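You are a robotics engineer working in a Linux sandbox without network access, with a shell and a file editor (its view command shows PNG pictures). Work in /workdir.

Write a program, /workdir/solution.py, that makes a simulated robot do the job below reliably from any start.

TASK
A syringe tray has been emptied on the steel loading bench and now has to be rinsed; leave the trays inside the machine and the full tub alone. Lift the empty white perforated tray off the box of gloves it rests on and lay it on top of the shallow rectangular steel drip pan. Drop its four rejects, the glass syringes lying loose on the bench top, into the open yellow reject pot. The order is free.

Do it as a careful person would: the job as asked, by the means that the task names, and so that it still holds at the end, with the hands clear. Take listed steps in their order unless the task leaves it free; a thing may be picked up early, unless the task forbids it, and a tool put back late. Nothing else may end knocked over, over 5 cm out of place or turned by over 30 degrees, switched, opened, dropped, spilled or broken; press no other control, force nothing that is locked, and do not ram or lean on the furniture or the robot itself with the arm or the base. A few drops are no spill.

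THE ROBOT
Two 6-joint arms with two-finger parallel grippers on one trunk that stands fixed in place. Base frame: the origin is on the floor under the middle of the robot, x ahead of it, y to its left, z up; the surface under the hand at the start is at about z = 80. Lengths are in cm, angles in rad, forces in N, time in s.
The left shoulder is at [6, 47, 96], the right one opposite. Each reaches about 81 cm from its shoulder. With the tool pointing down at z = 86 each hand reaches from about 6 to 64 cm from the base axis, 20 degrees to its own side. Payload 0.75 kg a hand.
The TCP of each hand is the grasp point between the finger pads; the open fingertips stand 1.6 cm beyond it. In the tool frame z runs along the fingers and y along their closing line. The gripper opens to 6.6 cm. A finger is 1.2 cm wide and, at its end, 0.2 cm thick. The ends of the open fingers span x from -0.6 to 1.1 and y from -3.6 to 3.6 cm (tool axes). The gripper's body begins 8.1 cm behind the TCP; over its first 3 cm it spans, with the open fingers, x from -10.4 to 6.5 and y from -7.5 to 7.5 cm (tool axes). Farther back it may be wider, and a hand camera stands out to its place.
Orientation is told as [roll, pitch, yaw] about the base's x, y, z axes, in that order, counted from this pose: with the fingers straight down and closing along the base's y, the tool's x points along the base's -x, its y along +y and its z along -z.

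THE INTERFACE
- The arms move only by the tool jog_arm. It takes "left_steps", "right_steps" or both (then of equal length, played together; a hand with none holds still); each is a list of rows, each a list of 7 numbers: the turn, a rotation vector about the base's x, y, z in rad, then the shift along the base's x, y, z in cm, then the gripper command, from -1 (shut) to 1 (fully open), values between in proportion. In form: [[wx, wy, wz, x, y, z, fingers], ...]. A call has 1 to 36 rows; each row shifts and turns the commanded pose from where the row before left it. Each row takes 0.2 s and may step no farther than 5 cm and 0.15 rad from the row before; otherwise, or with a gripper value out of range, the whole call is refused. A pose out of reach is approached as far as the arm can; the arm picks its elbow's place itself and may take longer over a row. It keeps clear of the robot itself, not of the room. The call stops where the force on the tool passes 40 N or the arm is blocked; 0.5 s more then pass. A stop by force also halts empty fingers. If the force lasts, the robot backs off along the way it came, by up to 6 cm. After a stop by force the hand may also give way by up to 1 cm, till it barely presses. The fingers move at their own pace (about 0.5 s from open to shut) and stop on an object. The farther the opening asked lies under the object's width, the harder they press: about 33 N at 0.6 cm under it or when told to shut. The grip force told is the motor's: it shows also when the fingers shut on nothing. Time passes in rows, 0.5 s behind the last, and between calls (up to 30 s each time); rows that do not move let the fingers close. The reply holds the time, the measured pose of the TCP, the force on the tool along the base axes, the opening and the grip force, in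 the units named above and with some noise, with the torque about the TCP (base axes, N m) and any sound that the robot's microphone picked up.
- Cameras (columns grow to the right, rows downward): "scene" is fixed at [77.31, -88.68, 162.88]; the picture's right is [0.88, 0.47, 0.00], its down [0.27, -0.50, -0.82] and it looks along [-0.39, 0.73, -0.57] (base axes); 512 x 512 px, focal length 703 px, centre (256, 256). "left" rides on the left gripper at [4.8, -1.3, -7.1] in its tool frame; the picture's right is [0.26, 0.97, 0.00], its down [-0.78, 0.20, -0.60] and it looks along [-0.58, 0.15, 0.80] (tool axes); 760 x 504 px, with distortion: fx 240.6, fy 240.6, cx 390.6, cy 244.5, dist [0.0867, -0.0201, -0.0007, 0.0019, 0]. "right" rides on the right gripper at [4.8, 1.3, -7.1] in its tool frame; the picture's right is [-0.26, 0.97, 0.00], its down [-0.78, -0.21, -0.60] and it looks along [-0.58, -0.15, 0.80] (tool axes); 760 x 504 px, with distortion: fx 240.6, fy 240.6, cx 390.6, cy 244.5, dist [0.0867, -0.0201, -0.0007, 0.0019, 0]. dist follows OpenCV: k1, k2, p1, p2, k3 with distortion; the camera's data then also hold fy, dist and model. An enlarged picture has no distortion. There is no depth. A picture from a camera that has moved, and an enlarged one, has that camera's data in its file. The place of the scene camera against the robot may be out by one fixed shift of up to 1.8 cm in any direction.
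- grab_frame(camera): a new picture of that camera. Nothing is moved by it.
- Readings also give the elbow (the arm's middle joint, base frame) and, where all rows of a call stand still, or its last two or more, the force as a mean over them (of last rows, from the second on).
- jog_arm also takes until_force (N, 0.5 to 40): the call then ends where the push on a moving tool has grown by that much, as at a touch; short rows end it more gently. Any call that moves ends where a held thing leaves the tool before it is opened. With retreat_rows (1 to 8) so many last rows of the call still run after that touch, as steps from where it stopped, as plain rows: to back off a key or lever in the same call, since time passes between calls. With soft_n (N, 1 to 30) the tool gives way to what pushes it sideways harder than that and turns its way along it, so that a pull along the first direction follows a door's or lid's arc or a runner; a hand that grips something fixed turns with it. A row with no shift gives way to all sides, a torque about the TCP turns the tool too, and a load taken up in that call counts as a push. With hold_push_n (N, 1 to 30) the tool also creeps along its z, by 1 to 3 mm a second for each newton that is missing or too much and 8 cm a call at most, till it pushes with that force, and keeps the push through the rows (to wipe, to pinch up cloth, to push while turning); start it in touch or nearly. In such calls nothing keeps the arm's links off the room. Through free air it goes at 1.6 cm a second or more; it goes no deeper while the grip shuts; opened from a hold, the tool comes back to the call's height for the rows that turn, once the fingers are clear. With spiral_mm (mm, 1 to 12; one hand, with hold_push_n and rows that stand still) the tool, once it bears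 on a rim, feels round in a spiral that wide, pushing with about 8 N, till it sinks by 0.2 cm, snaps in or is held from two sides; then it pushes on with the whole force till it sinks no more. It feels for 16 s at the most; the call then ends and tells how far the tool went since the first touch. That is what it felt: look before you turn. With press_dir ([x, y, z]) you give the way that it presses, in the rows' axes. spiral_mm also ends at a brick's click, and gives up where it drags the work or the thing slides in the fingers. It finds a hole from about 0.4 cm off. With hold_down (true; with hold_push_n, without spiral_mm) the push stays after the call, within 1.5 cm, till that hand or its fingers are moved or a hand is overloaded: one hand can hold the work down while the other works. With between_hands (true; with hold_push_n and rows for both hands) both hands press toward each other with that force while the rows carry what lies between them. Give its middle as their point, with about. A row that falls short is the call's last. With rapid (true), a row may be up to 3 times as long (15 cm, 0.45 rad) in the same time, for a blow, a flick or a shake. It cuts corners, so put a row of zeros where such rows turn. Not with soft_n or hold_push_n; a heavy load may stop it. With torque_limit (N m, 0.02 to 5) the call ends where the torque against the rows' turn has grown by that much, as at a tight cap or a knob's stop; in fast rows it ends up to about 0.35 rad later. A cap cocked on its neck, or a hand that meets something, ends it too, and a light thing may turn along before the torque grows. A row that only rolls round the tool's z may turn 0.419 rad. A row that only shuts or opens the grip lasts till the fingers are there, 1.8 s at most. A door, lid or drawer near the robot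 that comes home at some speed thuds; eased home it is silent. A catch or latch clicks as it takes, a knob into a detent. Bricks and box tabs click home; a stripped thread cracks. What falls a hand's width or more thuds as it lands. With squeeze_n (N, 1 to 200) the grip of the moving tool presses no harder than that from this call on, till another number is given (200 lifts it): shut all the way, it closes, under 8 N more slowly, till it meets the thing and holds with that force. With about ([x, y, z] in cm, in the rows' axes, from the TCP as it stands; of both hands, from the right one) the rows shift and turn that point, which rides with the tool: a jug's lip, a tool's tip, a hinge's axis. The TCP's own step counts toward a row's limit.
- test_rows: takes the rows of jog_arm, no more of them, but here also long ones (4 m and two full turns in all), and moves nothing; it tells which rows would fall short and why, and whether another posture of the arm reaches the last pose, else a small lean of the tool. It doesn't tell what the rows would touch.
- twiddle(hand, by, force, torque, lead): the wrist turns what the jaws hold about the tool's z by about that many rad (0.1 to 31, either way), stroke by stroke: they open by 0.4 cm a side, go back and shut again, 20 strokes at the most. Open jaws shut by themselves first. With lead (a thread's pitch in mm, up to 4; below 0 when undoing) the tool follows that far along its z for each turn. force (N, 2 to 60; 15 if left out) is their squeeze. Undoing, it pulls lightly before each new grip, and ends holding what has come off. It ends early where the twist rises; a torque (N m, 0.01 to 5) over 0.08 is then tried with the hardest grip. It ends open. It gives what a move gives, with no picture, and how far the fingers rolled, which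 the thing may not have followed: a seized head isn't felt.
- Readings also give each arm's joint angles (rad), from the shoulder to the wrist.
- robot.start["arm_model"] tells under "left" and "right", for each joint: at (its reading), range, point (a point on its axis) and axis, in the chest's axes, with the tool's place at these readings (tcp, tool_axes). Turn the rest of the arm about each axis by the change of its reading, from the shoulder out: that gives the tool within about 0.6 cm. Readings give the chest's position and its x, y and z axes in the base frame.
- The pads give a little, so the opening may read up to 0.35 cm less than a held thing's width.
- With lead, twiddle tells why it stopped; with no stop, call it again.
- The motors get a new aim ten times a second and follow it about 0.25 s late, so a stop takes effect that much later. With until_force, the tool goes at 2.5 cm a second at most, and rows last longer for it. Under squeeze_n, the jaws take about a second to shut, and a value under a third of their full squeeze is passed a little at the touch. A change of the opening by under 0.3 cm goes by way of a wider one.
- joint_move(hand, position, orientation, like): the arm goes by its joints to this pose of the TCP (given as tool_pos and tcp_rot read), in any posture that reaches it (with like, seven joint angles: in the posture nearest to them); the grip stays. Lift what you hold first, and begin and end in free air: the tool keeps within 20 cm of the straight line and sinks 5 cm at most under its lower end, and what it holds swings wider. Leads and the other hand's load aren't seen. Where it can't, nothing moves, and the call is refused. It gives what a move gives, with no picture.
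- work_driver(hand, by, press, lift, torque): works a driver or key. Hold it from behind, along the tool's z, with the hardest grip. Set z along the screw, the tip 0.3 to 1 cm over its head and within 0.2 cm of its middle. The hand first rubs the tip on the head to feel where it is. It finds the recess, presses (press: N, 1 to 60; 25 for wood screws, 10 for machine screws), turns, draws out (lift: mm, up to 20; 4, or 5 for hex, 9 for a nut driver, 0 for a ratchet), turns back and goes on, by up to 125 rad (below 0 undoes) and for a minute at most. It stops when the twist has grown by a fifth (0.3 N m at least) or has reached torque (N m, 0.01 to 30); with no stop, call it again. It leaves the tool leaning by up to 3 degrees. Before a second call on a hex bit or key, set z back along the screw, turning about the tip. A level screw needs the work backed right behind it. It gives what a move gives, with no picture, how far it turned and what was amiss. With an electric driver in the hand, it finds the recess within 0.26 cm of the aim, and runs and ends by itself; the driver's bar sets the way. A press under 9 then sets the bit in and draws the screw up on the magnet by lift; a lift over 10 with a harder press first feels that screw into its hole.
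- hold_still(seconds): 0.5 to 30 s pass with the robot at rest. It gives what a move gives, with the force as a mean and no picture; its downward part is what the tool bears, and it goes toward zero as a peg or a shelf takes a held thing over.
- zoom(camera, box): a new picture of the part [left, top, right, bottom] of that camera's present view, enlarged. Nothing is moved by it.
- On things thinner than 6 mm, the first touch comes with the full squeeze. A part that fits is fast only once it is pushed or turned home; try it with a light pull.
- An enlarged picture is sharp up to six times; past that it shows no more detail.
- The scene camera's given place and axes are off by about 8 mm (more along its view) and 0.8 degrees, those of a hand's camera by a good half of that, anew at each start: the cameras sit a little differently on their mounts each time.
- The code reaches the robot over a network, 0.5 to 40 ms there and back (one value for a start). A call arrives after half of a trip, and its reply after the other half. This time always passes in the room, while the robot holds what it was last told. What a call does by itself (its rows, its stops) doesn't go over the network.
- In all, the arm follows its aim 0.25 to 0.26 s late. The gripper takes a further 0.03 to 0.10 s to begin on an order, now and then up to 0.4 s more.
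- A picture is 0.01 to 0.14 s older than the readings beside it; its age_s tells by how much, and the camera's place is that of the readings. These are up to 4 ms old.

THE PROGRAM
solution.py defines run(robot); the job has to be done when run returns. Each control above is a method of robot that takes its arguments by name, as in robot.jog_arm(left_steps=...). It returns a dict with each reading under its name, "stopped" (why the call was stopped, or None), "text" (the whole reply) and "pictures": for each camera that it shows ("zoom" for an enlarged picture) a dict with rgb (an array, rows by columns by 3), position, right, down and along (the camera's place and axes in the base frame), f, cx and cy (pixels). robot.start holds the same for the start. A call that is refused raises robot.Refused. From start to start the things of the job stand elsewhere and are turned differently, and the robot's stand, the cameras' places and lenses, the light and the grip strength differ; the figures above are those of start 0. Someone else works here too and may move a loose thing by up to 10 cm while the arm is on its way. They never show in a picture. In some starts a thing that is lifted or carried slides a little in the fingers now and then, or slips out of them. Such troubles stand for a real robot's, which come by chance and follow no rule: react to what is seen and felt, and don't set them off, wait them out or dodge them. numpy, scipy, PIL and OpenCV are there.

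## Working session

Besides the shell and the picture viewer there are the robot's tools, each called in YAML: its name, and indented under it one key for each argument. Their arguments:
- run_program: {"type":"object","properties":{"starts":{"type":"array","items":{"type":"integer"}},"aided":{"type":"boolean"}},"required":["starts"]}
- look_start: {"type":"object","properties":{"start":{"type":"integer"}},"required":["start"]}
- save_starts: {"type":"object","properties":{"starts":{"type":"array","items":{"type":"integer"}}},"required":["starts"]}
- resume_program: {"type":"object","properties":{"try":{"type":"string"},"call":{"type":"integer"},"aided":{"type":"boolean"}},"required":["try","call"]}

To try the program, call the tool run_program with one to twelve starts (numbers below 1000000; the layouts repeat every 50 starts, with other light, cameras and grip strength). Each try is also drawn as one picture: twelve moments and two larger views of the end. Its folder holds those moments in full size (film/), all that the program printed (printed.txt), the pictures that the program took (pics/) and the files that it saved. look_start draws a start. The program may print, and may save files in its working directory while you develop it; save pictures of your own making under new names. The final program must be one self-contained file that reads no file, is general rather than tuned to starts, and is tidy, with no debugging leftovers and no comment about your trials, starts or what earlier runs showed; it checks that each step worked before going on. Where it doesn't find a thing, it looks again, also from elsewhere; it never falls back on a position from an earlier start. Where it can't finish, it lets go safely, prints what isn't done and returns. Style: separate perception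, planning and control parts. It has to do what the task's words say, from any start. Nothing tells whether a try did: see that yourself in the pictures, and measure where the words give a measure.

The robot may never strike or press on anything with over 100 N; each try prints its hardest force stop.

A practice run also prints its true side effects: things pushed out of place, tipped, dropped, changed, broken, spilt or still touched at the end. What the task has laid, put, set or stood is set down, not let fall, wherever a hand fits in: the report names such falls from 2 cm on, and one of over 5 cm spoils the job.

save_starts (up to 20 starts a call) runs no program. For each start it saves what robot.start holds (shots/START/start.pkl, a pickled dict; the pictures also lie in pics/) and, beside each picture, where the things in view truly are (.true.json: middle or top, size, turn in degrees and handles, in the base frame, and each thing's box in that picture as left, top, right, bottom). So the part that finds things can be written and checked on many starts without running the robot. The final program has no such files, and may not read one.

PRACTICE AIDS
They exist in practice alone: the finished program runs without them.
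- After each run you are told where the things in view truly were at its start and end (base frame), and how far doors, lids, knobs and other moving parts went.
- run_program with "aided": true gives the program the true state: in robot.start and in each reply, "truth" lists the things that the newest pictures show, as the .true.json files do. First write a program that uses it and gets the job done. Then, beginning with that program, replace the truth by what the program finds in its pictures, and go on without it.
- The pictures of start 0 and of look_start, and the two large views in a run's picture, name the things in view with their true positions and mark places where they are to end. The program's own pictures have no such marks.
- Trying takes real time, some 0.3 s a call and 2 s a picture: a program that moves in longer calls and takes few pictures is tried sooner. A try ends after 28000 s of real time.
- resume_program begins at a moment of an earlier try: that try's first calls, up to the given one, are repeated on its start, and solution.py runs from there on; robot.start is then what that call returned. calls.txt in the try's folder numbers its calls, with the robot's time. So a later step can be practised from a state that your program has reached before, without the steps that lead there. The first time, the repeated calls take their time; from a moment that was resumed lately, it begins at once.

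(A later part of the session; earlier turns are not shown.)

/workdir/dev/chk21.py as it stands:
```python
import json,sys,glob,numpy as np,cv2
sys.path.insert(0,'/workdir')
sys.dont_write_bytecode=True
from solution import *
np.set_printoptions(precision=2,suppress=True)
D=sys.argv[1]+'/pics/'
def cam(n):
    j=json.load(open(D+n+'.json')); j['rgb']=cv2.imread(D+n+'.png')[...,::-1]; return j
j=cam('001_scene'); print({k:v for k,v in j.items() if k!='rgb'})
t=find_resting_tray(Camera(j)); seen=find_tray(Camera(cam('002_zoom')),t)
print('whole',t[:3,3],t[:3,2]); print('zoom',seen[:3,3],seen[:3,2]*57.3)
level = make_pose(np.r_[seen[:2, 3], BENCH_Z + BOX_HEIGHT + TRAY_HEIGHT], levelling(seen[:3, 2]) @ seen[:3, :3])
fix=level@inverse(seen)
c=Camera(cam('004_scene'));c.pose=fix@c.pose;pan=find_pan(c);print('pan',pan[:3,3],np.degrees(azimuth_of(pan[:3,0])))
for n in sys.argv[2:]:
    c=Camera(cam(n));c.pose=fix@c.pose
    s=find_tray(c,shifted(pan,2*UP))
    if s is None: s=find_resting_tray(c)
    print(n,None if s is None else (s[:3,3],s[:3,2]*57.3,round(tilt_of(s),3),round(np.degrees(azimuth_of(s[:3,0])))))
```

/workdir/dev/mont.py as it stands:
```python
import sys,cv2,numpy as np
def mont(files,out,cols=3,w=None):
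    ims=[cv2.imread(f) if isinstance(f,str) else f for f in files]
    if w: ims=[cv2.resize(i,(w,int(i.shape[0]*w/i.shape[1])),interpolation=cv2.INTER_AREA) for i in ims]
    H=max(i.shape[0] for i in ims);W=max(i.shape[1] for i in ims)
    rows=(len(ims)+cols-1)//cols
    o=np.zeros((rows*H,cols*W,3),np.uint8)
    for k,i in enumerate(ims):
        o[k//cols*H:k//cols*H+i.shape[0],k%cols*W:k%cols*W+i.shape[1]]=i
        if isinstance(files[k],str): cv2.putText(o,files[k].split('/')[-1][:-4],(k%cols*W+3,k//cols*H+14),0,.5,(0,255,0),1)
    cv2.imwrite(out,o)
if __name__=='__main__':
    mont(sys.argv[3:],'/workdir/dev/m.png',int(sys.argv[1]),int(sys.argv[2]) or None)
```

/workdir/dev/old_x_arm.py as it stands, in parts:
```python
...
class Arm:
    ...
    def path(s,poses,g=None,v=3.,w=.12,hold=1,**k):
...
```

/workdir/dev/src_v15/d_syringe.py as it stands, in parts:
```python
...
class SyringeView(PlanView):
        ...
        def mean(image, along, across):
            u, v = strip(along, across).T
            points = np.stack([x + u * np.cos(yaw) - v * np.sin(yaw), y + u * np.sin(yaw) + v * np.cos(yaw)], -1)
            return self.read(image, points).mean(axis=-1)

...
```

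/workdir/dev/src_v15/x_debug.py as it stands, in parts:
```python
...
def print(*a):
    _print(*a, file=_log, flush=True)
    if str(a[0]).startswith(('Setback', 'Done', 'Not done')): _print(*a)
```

View /workdir/runs/044_start8046/film.png

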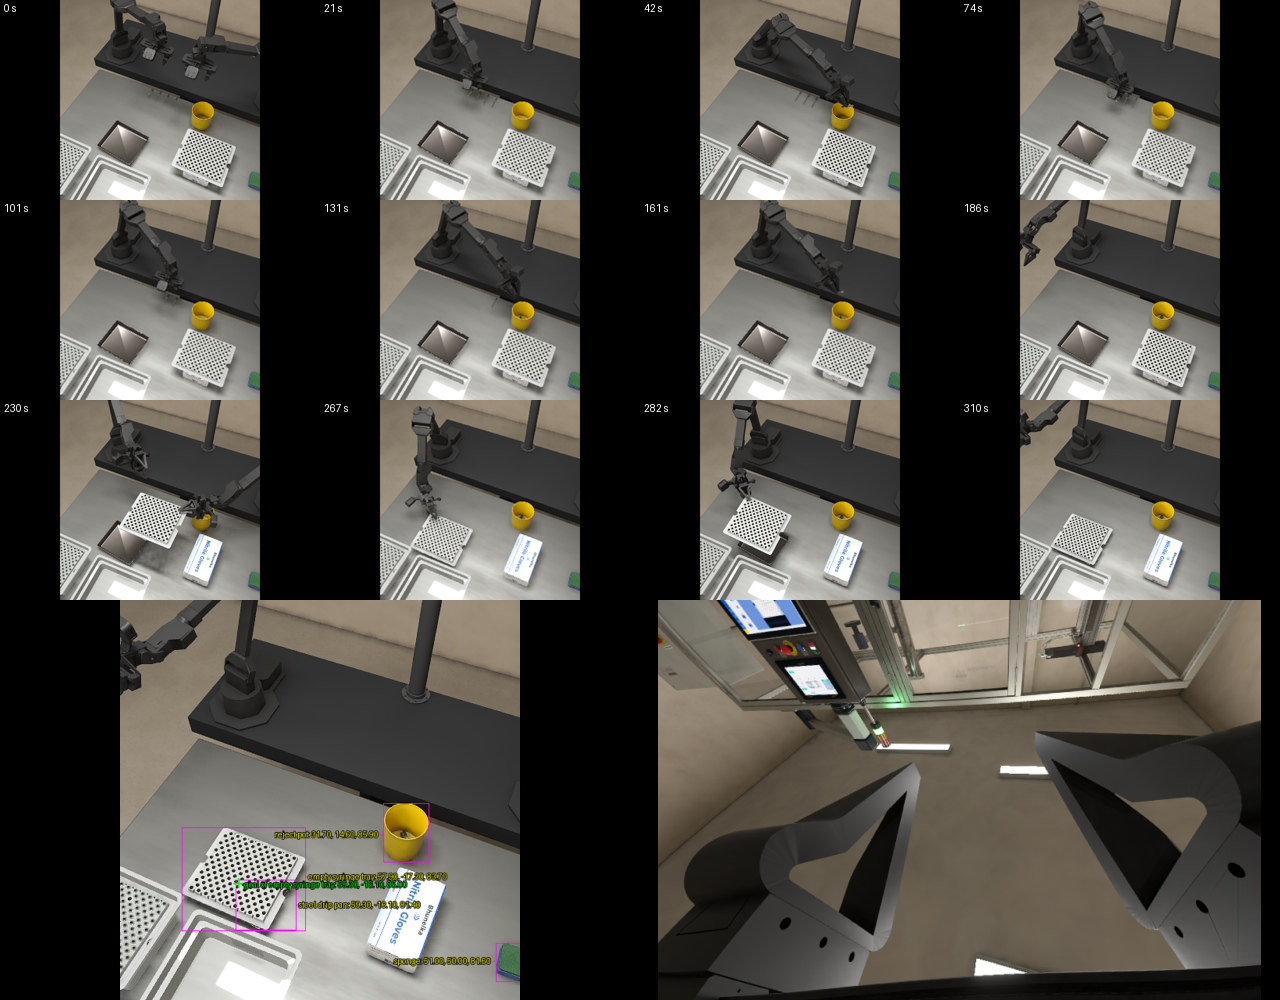

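```bash
cd /workdir; cut -c1-220 runs/044_start8046/calls.txt | tail -95; ls runs/044_start8046/pics | grep png | tail -45 | tr '\n' ' '
```

```text
102 161.1 s grab_frame
103 163.1 s jog_arm
104 164.0 s jog_arm
105 164.9 s jog_arm
106 165.9 s jog_arm
107 165.9 s grab_frame
108 166.1 s grab_frame
109 167.5 s jog_arm
110 168.7 s jog_arm
111 169.7 s jog_arm
112 171.2 s jog_arm
113 172.9 s jog_arm
114 177.8 s jog_arm
115 177.9 s grab_frame
116 177.9 s grab_frame
117 185.2 s jog_arm
118 185.2 s grab_frame
119 185.8 s zoom
120 186.2 s grab_frame
121 188.2 s grab_frame
122 191.8 s joint_move
123 199.7 s jog_arm
124 199.7 s zoom
125 200.1 s grab_frame
126 200.2 s grab_frame
127 202.8 s jog_arm
128 203.7 s jog_arm
129 205.2 s jog_arm
130 206.8 s jog_arm
131 208.8 s jog_arm
132 208.8 s zoom
133 212.2 s jog_arm
134 212.2 s zoom
135 214.2 s jog_arm
136 214.3 s zoom
137 219.3 s jog_arm
138 219.4 s zoom
139 220.6 s jog_arm
140 220.6 s zoom
141 222.9 s joint_move
142 229.5 s jog_arm
143 229.5 s zoom
144 229.9 s grab_frame
145 230.1 s grab_frame
146 232.5 s jog_arm
147 234.0 s jog_arm
148 235.6 s jog_arm
149 237.3 s jog_arm
150 237.3 s zoom
151 239.5 s jog_arm
152 241.4 s jog_arm
153 247.8 s jog_arm
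154 247.8 s zoom
155 251.7 s jog_arm
156 251.7 s zoom
157 252.2 s grab_frame
158 252.3 s grab_frame
159 254.7 s jog_arm
160 254.7 s zoom
161 256.5 s jog_arm
162 256.5 s zoom
163 258.0 s jog_arm
164 258.1 s zoom
165 261.0 s jog_arm
166 262.9 s jog_arm
167 265.1 s jog_arm
168 266.6 s jog_arm
169 266.6 s zoom
170 268.9 s jog_arm
171 271.1 s jog_arm
172 273.7 s jog_arm
173 275.0 s jog_arm
174 275.0 s zoom
175 278.1 s jog_arm
176 278.2 s zoom
177 281.6 s jog_arm
178 281.6 s zoom
179 282.0 s grab_frame
180 282.1 s grab_frame
181 284.9 s jog_arm
182 284.9 s zoom
183 286.6 s jog_arm
184 286.6 s zoom
185 288.1 s jog_arm
186 288.1 s zoom
187 291.0 s jog_arm
188 292.9 s jog_arm
189 294.7 s jog_arm
190 296.2 s jog_arm
191 296.2 s zoom
192 300.1 s jog_arm
193 301.6 s jog_arm
194 309.5 s jog_arm
195 309.5 s grab_frame
196 310.0 s zoom
103_scene.png 105_scene.png 106_right.png 108_right.png 118_right.png 119_scene.png 124_right.png 125_scene.png 133_right.png 134_scene.png 136_scene.png 137_zoom.png 138_scene.png 139_scene.png 143_zoom.png 144_scene.png 145_left.png 151_zoom.png 154_zoom.png 156_zoom.png 158_zoom.png 160_zoom.png 164_zoom.png 165_scene.png 166_right.png 171_zoom.png 176_zoom.png 178_zoom.png 179_scene.png 180_scene.png 182_zoom.png 184_zoom.png 186_zoom.png 192_zoom.png 197_zoom.png 199_zoom.png 202_zoom.png 203_scene.png 204_scene.png 206_zoom.png 208_zoom.png 210_zoom.png 215_zoom.png 220_scene.png 221_zoom.png 
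```

```bash
cd /workdir/dev; P=../runs/044_start8046/pics; python3 mont.py 4 400 $P/184_zoom.png $P/186_zoom.png $P/192_zoom.png $P/197_zoom.png $P/199_zoom.png $P/202_zoom.png $P/206_zoom.png $P/208_zoom.png $P/210_zoom.png $P/215_zoom.png $P/221_zoom.png $P/220_scene.png; grep -n "does not come to rest" -B60 -A30 ../solution.py | sed -n 1,150p
```

```text
1618-        arm = self.holder
1619-        load = transform(held_tray(np.eye(4), arm.side), TRAY_BODY)
1620-        arm.travel(tray_grasp(tray, arm.side), self.layout, BESIDE_TRAY, load, 2.5)
1621-        self.track()
1622-
1623-    def hand_over(self):
1624-        """Passes the tray to the other hand, which takes the other near corner."""
1625-        giver, taker = self.holder, self.place.other(self.holder)
1626-        for _ in range(2):
1627-            giver.follow([tray_grasp(flat_pose(HANDOVER_XY, HANDOVER_Z), giver.side)], 2)
1628-            self.track()
1629-        self.approach(taker, *pinch_poses(self.layout.tray, taker.side, 0))
1630-        self.squeeze(taker)
1631-        self.holder = taker
1632-        giver.grip(FULL_OPENING, 4)
1633-        giver.follow([backed(giver.pose, 8)], 1.5)
1634-        giver.park(self.layout)
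1635-        self.track()
1636-
1637-    def pan_has_moved(self):
1638-        """Looks for the pan under the held tray; unless it shows in its place, looks again with the tray aside."""
1639-        before, over_pan = self.layout.pan, self.layout.tray
1640-        camera = self.place.overview()
1641-        if pan_shows(self.place.unobstructed(camera), before):
1642-            return False
1643-        for aside in aside_poses(self.holder.kinematics, self.holder.side, before, camera)[:6:2]:
1644-            self.carry(aside)
1645-            pan = find_pan(self.place.unobstructed(self.place.overview()))
1646-            if pan is not None:
1647-                self.layout.pan = pan
1648-                break
1649-        else:
1650-            if sum(self.tries.values()) < 2:
1651-                self.put_back()
1652-                raise Setback("the pan cannot be seen with the tray in hand")
1653-        if length(self.layout.pan[:3, 3] - before[:3, 3]) > 0.8:
1654-            return True
1655-        self.carry(over_pan)
1656-        return False
1657-
1658-    def lay(self, rest):
1659-        """Lowers the tray onto the pan, lets its near edge down and draws the fingers out along the bench."""
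1660-        arm = self.holder
1661-        touch, release, clear = laying_poses(self.layout.pan, arm.side, rest)
1662-        self.carry(held_tray(shifted(touch, 11 * UP), arm.side))
1663-        if self.pan_has_moved() or self.place.pot_has_moved():
1664-            raise Setback("things are not where they were seen")
1665-        for height in (4, 1.5, 0.2):
1666-            arm.follow([shifted(touch, height * UP)], 1)
1667-            self.track()
1668-            if length(self.layout.tray[:3, 2] - held_tray(touch, arm.side)[:3, 2]) > 0.45 * LAYING_TILT:
1669-                self.layout.back_edge = min(self.layout.back_edge, transform(rest, TRAY_BODY)[:, 0].max() - 1)
1670-                arm.follow([shifted(arm.pose, (12 - height) * UP)], 1.2)
1671-                raise Setback("the tray's far edge comes down on something")
1672-        on_bench = dict(hold_push_n=2, press_dir=(-UP).tolist())
1673-        try:
1674-            self.pitch(arm, touch, release, (TRAY_HEIGHT, FULL_OPENING))
1675-            arm.grip(FULL_OPENING, 5, **on_bench)
1676-            seen, _ = self.sight(rest)
1677-            if seen is not None and not rests_at(seen, self.layout.pan[2, 3]):
1678:                raise Setback("the tray does not come to rest on the pan")
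1679-        except Setback:
1680-            self.finger_gap += 0.8
1681-            self.place.attempt(self.pitch, arm, arm.pose, touch, (min(arm.width, FULL_OPENING), TRAY_HEIGHT))
1682-            arm.grip(0, 4, squeeze_n=200)
1683-            if arm.width > 0.6 * TRAY_HEIGHT and not self.track():
1684-                arm.follow([shifted(touch, 11 * UP)], 1.2)
1685-                raise
1686-            self.place.attempt(self.pitch, arm, arm.pose, release, (TRAY_HEIGHT, FULL_OPENING))
1687-        self.holder, self.layout.tray = None, rest
1688-        clear = shifted(arm.pose, clear[:3, 3] - release[:3, 3])
1689-        if not self.place.attempt(arm.follow, [clear], 0.6, **on_bench):
1690-            arm.follow([shifted(clear, 0.3 * UP)], 1)
1691-        arm.follow([shifted(arm.pose, 7 * UP)], 2)
1692-        arm.park(self.layout)
1693-
1694-    def put_back(self):
1695-        """Sets the held tray down on its box again, with a hand that has room there."""
1696-        home = shifted(self.layout.box, TRAY_HEIGHT * UP)
1697-        at_home = Layout(home, self.layout.box, self.layout.pan, self.layout.pot)
1698-        if plan_pinch(self.holder.kinematics, at_home, self.holder.side) is None:
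1699-            self.hand_over()
1700-        arm = self.holder
1701-        plan = plan_pinch(arm.kinematics, at_home, arm.side)
1702-        if plan is None:
1703-            raise Setback("there is no room to put the tray back")
1704-        _, home, (_, before, around), _ = plan
1705-        self.carry(shifted(home, 10 * UP))
1706-        arm.follow([shifted(around, 6 * UP), shifted(around, 0.5 * UP)], 1)
1707-        self.holder, self.layout.tray = None, home
1708-        arm.grip(FULL_OPENING, 4)
```

View /workdir/dev/m.png

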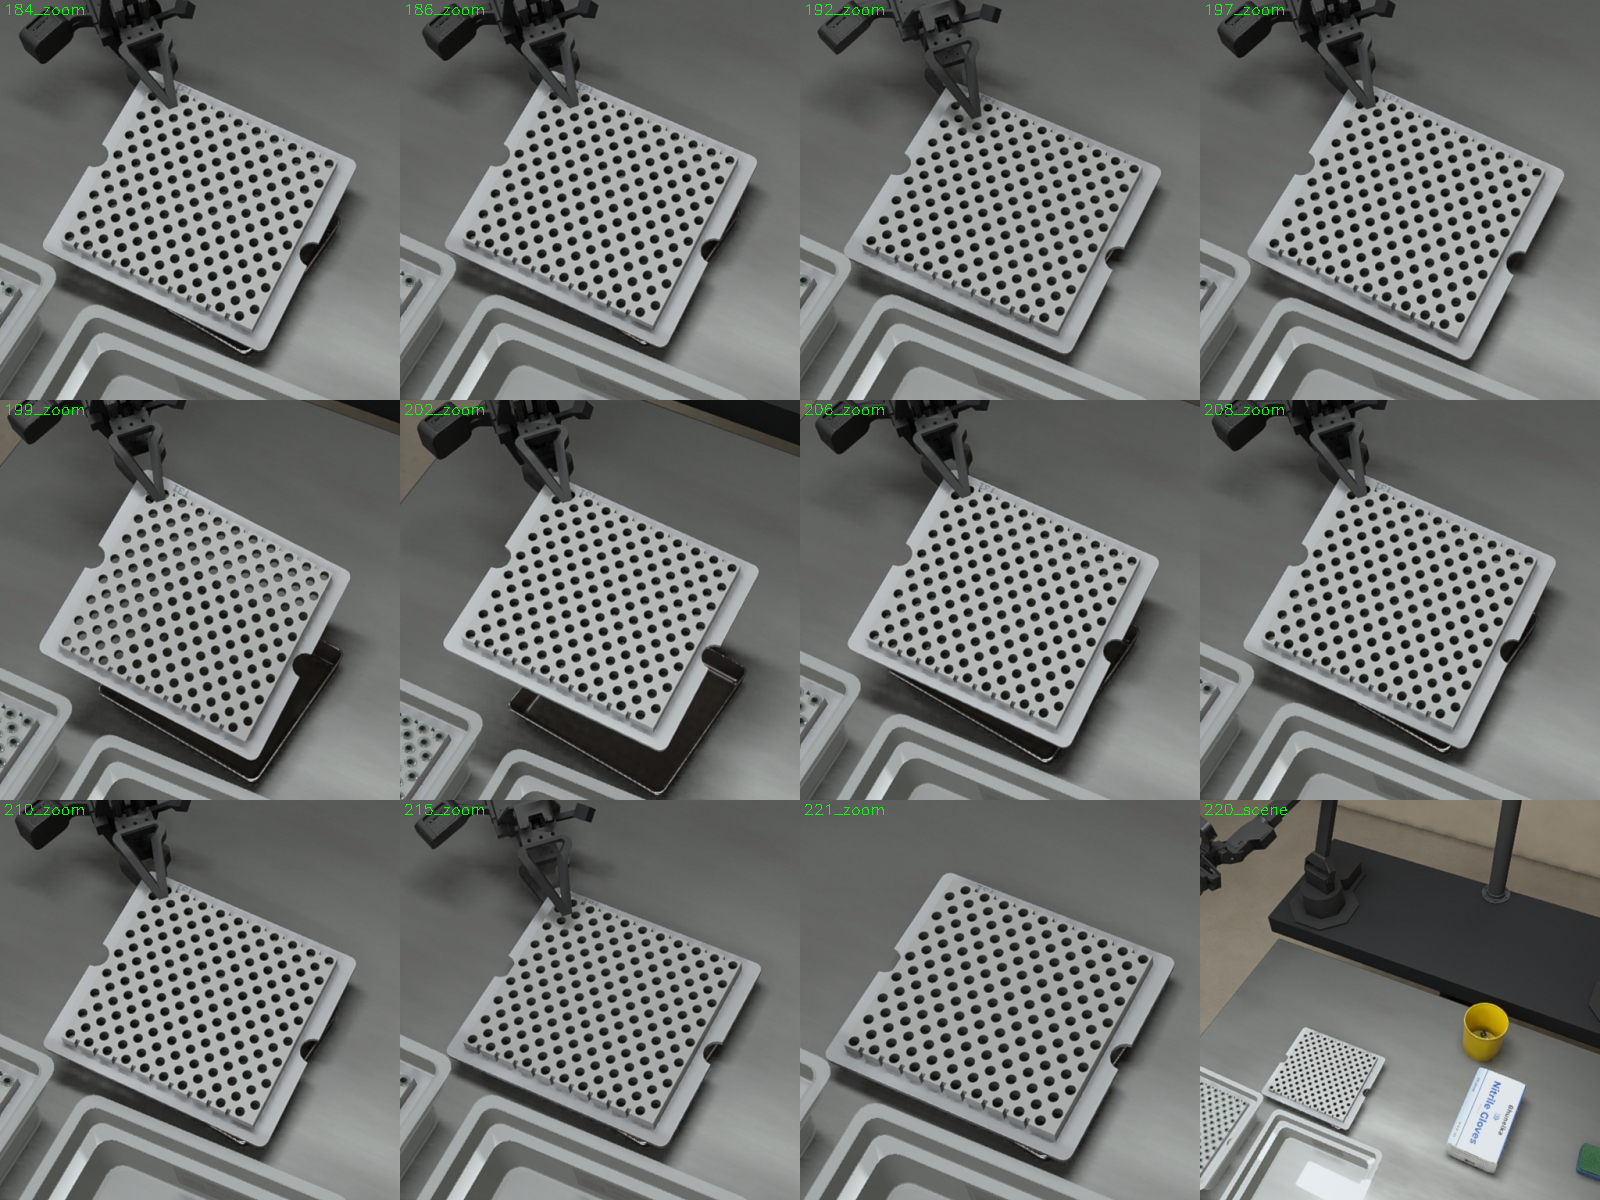

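```bash
cd /workdir/dev; python3 chk21.py ../runs/044_start8046 186_zoom 192_zoom 197_zoom 199_zoom 210_zoom 215_zoom 221_zoom 2>&1 | tail -12; fs=""; for d in ../runs/044_start*; do f=$(ls $d/pics/*_scene.png | tail -1); fs="$fs $f"; echo $d $(cat $d/printed.txt | tr '\n' '|' | cut -c1-200); done; python3 mont.py 4 450 $fs; cp m.png m_end.png
```

```text
{'position': [107.66, 28.96, 203.87], 'right': [-0.4177, 0.9086, 0.0], 'down': [0.7329, 0.337, -0.591], 'along': [-0.5369, -0.2469, -0.8067], 'f': 703.4, 'cx': 256.0, 'cy': 256.0, 'age_s': 0.025}
whole [50.28 24.86 88.05] [ 0.01 -0.01  1.  ]
zoom [50.27 24.86 88.24] [ 0.54 -0.54 57.29]
pan [ 57.48 -14.15  82.8 ] 173.58761161056532
186_zoom (array([ 56.39, -15.45,  86.76]), array([ 5.82,  5.51, 56.74]), np.float64(0.14), -180)
192_zoom (array([ 56.59, -14.97,  85.64]), array([ 0.35,  4.6 , 57.11]), np.float64(0.081), -179)
197_zoom (array([ 56.68, -14.31,  86.43]), array([ 4.61,  5.44, 56.85]), np.float64(0.125), 180)
199_zoom (array([ 56.19, -16.28,  92.68]), array([14.26, 14.76, 53.5 ]), np.float64(0.366), 177)
210_zoom (array([ 56.28, -15.35,  86.69]), array([ 4.74,  6.16, 56.77]), np.float64(0.136), -179)
215_zoom (array([ 55.99, -15.51,  84.73]), array([-0.66, -0.49, 57.29]), np.float64(0.014), -180)
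221_zoom (array([ 55.99, -15.5 ,  84.74]), array([-0.67, -0.49, 57.29]), np.float64(0.014), -180)
../runs/044_start8003 Done.|
../runs/044_start8027 Done.|
../runs/044_start8037 Done.|
../runs/044_start8039 Done.|
../runs/044_start8040 Done.|
../runs/044_start8042 Done.|
../runs/044_start8043 Done.|
../runs/044_start8044 Done.|
../runs/044_start8045 Done.|
../runs/044_start8046 Setback: the right arm was held up: stopped in row 8 (right hand): the held thing left the tool; the commanded pose is now the measured one|Setback: the tray does not come to rest on the pan|Done.|
../runs/044_start8047 Done.|
../runs/044_start8048 Done.|
```

View /workdir/dev/m_end.png

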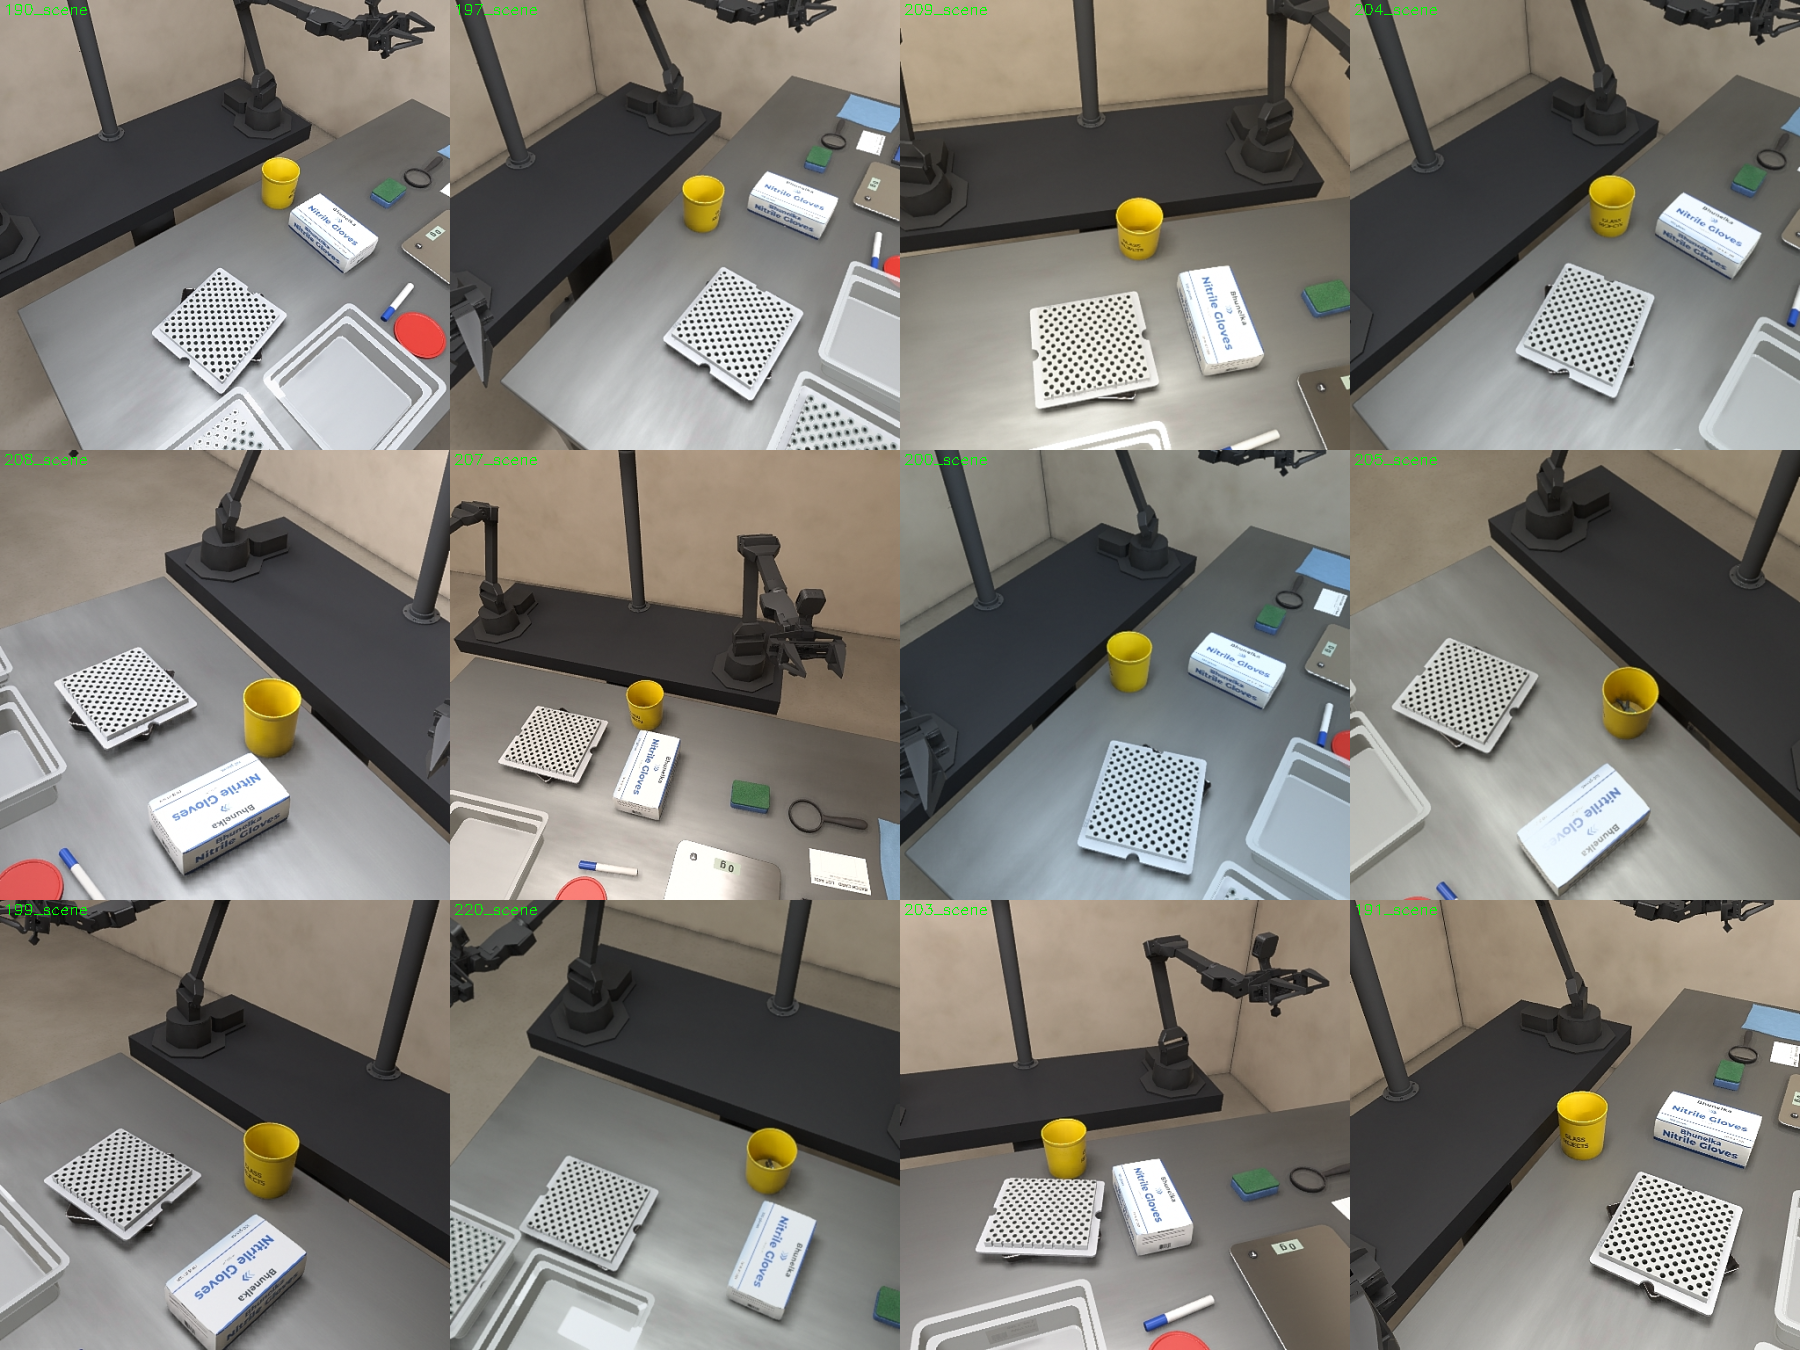

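```bash
cd /workdir/dev; cat > potend.py <<'EOF'
import sys, glob, os, json, numpy as np, cv2
tiles=[]
for d in sorted(glob.glob('../runs/%s_start*'%sys.argv[1])):
    best=None
    pics=sorted(glob.glob(d+'/pics/*_right.png')+glob.glob(d+'/pics/*_left.png'), key=os.path.basename)
    for f in pics:
        im=cv2.imread(f); hsv=cv2.cvtColor(im,cv2.COLOR_BGR2HSV)
        m=((hsv[...,0]>15)&(hsv[...,0]<38)&(hsv[...,1]>150)&(hsv[...,2]>50))
        if m.sum()>9000: best=(f,im,m)
    if best is None: print(d,'none'); continue
    f,im,m=best
    ys,xs=np.nonzero(m); cx,cy=int(np.median(xs)),int(np.median(ys))
    r=170
    pad=cv2.copyMakeBorder(im,r,r,r,r,cv2.BORDER_CONSTANT)
    t=cv2.resize(pad[cy:cy+2*r,cx:cx+2*r],(450,450),interpolation=cv2.INTER_CUBIC)
    cv2.putText(t,d[-4:]+' '+os.path.basename(f),(4,16),0,0.55,(0,255,0),1)
    tiles.append(t)
while len(tiles)%4: tiles.append(np.zeros_like(tiles[0]))
cv2.imwrite('m_pot.png',np.vstack([np.hstack(tiles[i:i+4]) for i in range(0,len(tiles),4)]))
EOF
python3 potend.py 044
```

```text
(no output)
```

View /workdir/dev/m_pot.png

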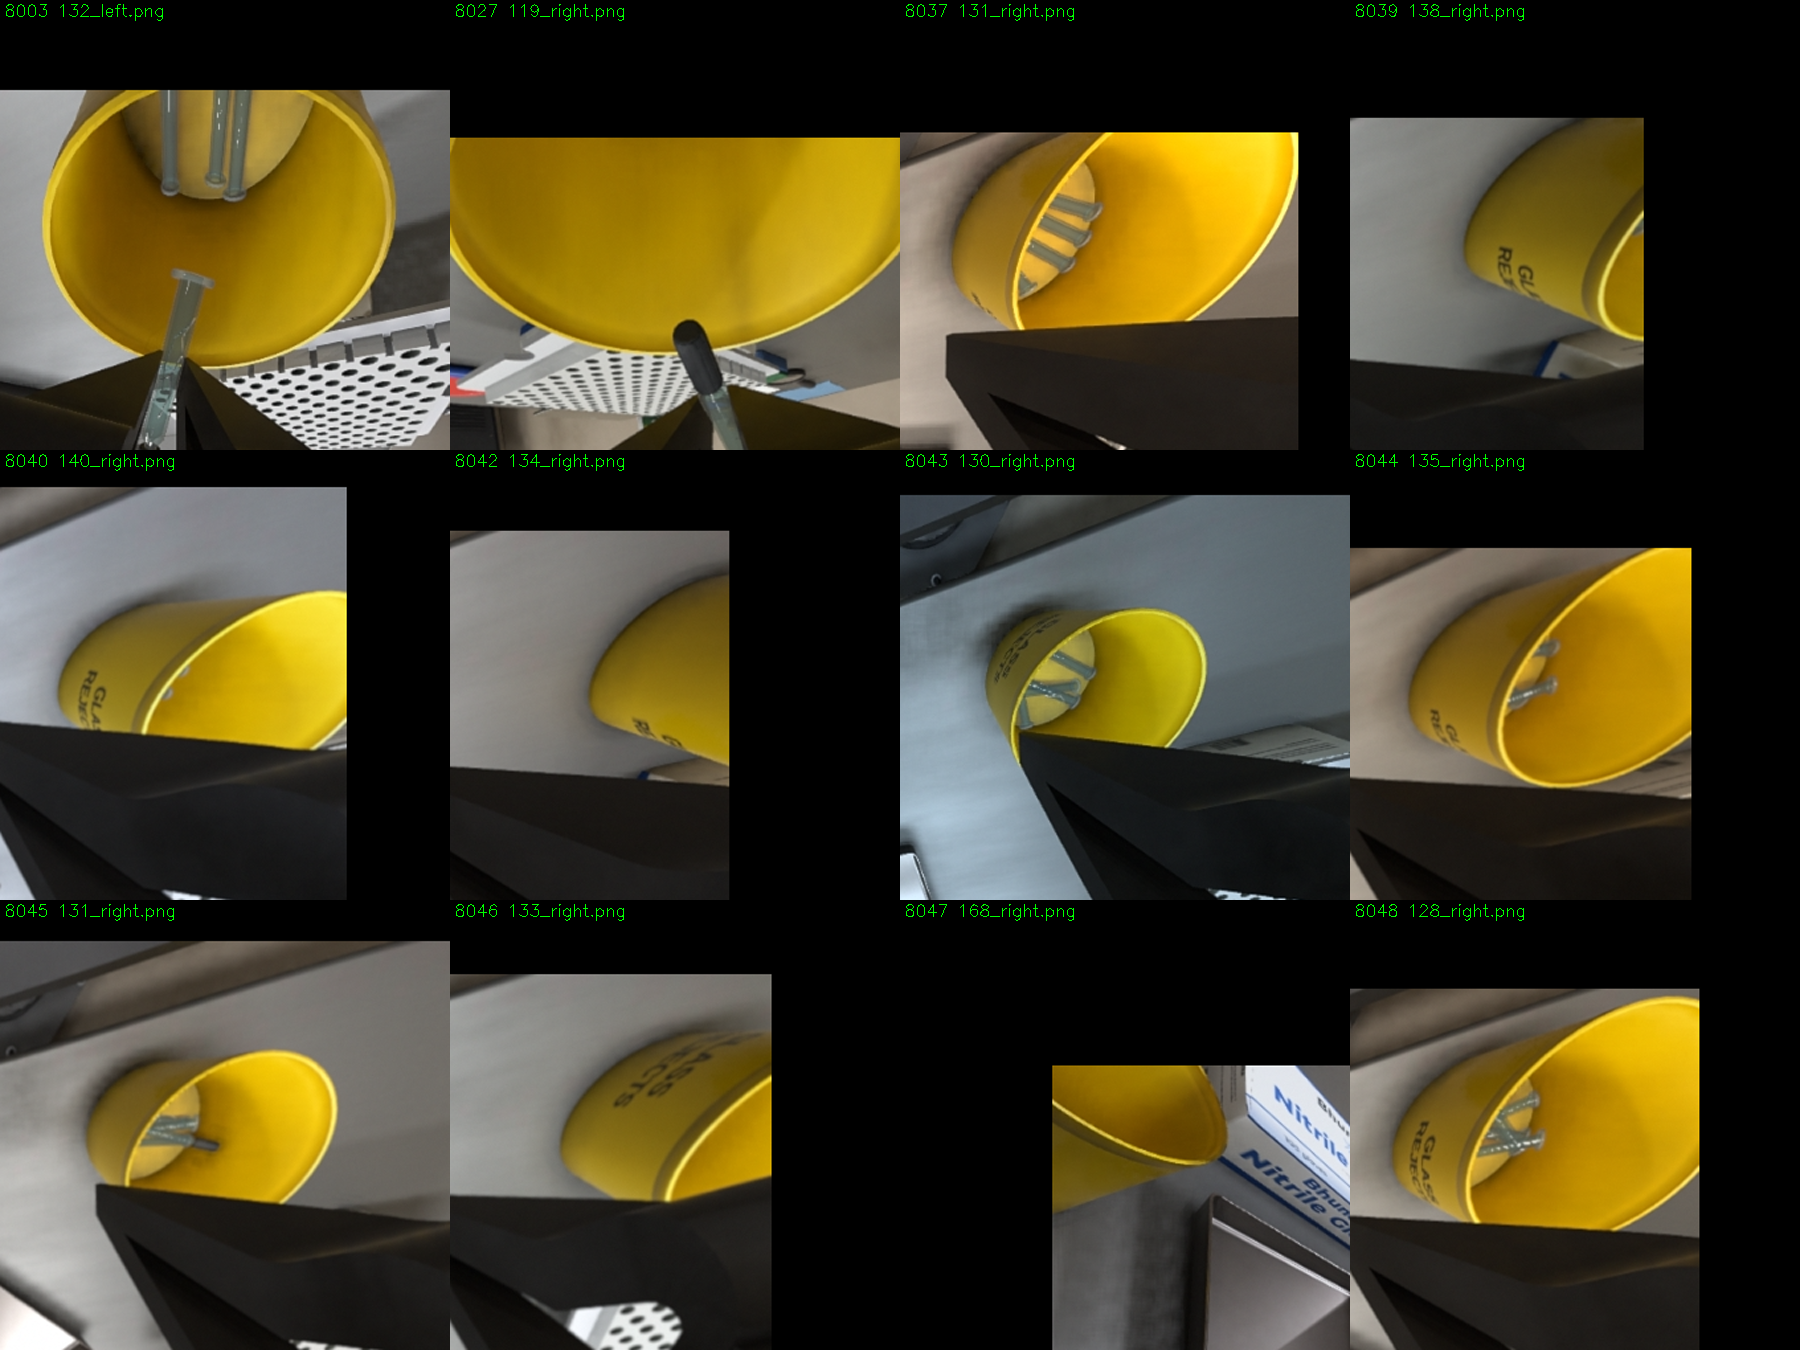

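```bash
cd /workdir/dev; cat > potend2.py <<'EOF'
import sys, glob, os, json, numpy as np, cv2
rows=[]
for d in sorted(glob.glob('../runs/%s_start*'%sys.argv[1])):
    pics=sorted(glob.glob(d+'/pics/*_right.png')+glob.glob(d+'/pics/*_left.png'), key=os.path.basename)
    tiles=[]
    for f in pics:
        im=cv2.imread(f); hsv=cv2.cvtColor(im,cv2.COLOR_BGR2HSV)
        m=((hsv[...,0]>15)&(hsv[...,0]<38)&(hsv[...,1]>150)&(hsv[...,2]>50))
        if m[0:230,300:480].mean()>0.45:
            t=cv2.resize(im[0:330,200:580],(228,198),interpolation=cv2.INTER_AREA)
            cv2.putText(t,d[-4:]+' '+os.path.basename(f)[:5],(4,14),0,0.45,(0,255,0),1)
            tiles.append(t)
    print(d,len(tiles))
    tiles=tiles[-4:]
    while len(tiles)<4: tiles.append(np.zeros((198,228,3),np.uint8))
    rows.append(np.hstack(tiles))
cv2.imwrite('m_pot.png',np.vstack([np.hstack(rows[i:i+2]) for i in range(0,len(rows),2)]))
EOF
python3 potend2.py 044
```

```text
../runs/044_start8003 6
../runs/044_start8027 8
../runs/044_start8037 8
../runs/044_start8039 7
../runs/044_start8040 8
../runs/044_start8042 6
../runs/044_start8043 7
../runs/044_start8044 8
../runs/044_start8045 8
../runs/044_start8046 7
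../runs/044_start8047 8
../runs/044_start8048 8
```

View /workdir/dev/m_pot.png

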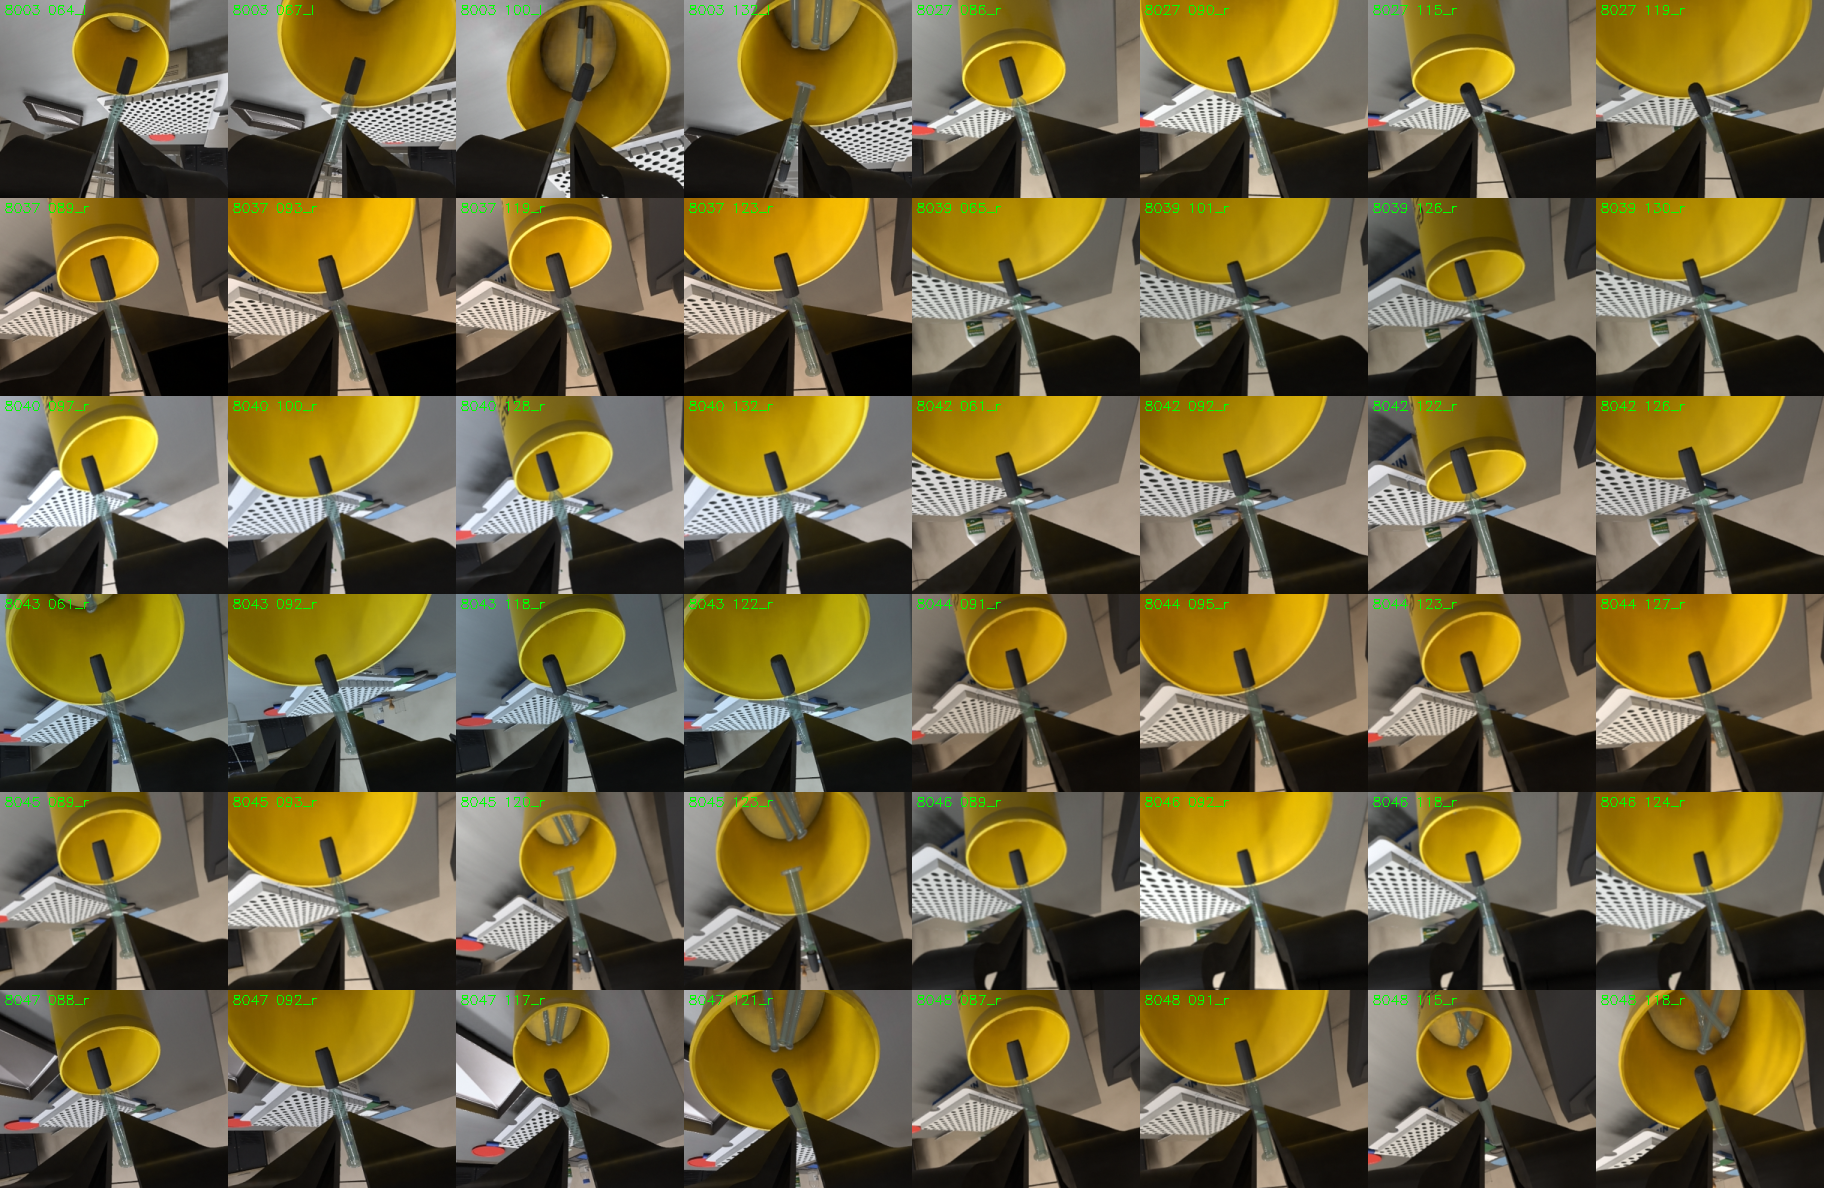

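```bash
cd /workdir; python3 -m py_compile solution.py && echo compiles; grep -nE "open\(|pickle|imread|imwrite|truth|#dbg|np\.load|np\.save|TODO" solution.py; grep -n "^import\|^from" solution.py; for d in runs/04[234]_start*; do cmp -s $d/solution.py solution.py || echo differs $d; done; ls -d runs/04[234]_start* | wc -l; grep -L "^Done\.$" runs/04[234]_start*/printed.txt; grep -H Setback runs/04[234]_start*/printed.txt | cut -c1-200; rm -rf __pycache__
```

```text
compiles
795:    def lies_open(self, point, eye):
1330:                        if self.layout.lies_open(syringe[:3, 3], camera.pose[:3, 3])
6:import copy
7:import itertools
9:import cv2
10:import numpy as np
11:from scipy.optimize import least_squares, minimize
12:from scipy.spatial import cKDTree
13:from scipy.spatial.transform import Rotation
36
runs/042_start8008/printed.txt:Setback: the right arm was held up: stopped in row 1 (right hand): the force on the tool passed its limit at 40 N (the readings are from after the stop); the commanded p
runs/044_start8046/printed.txt:Setback: the right arm was held up: stopped in row 8 (right hand): the held thing left the tool; the commanded pose is now the measured one
runs/044_start8046/printed.txt:Setback: the tray does not come to rest on the pan
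```

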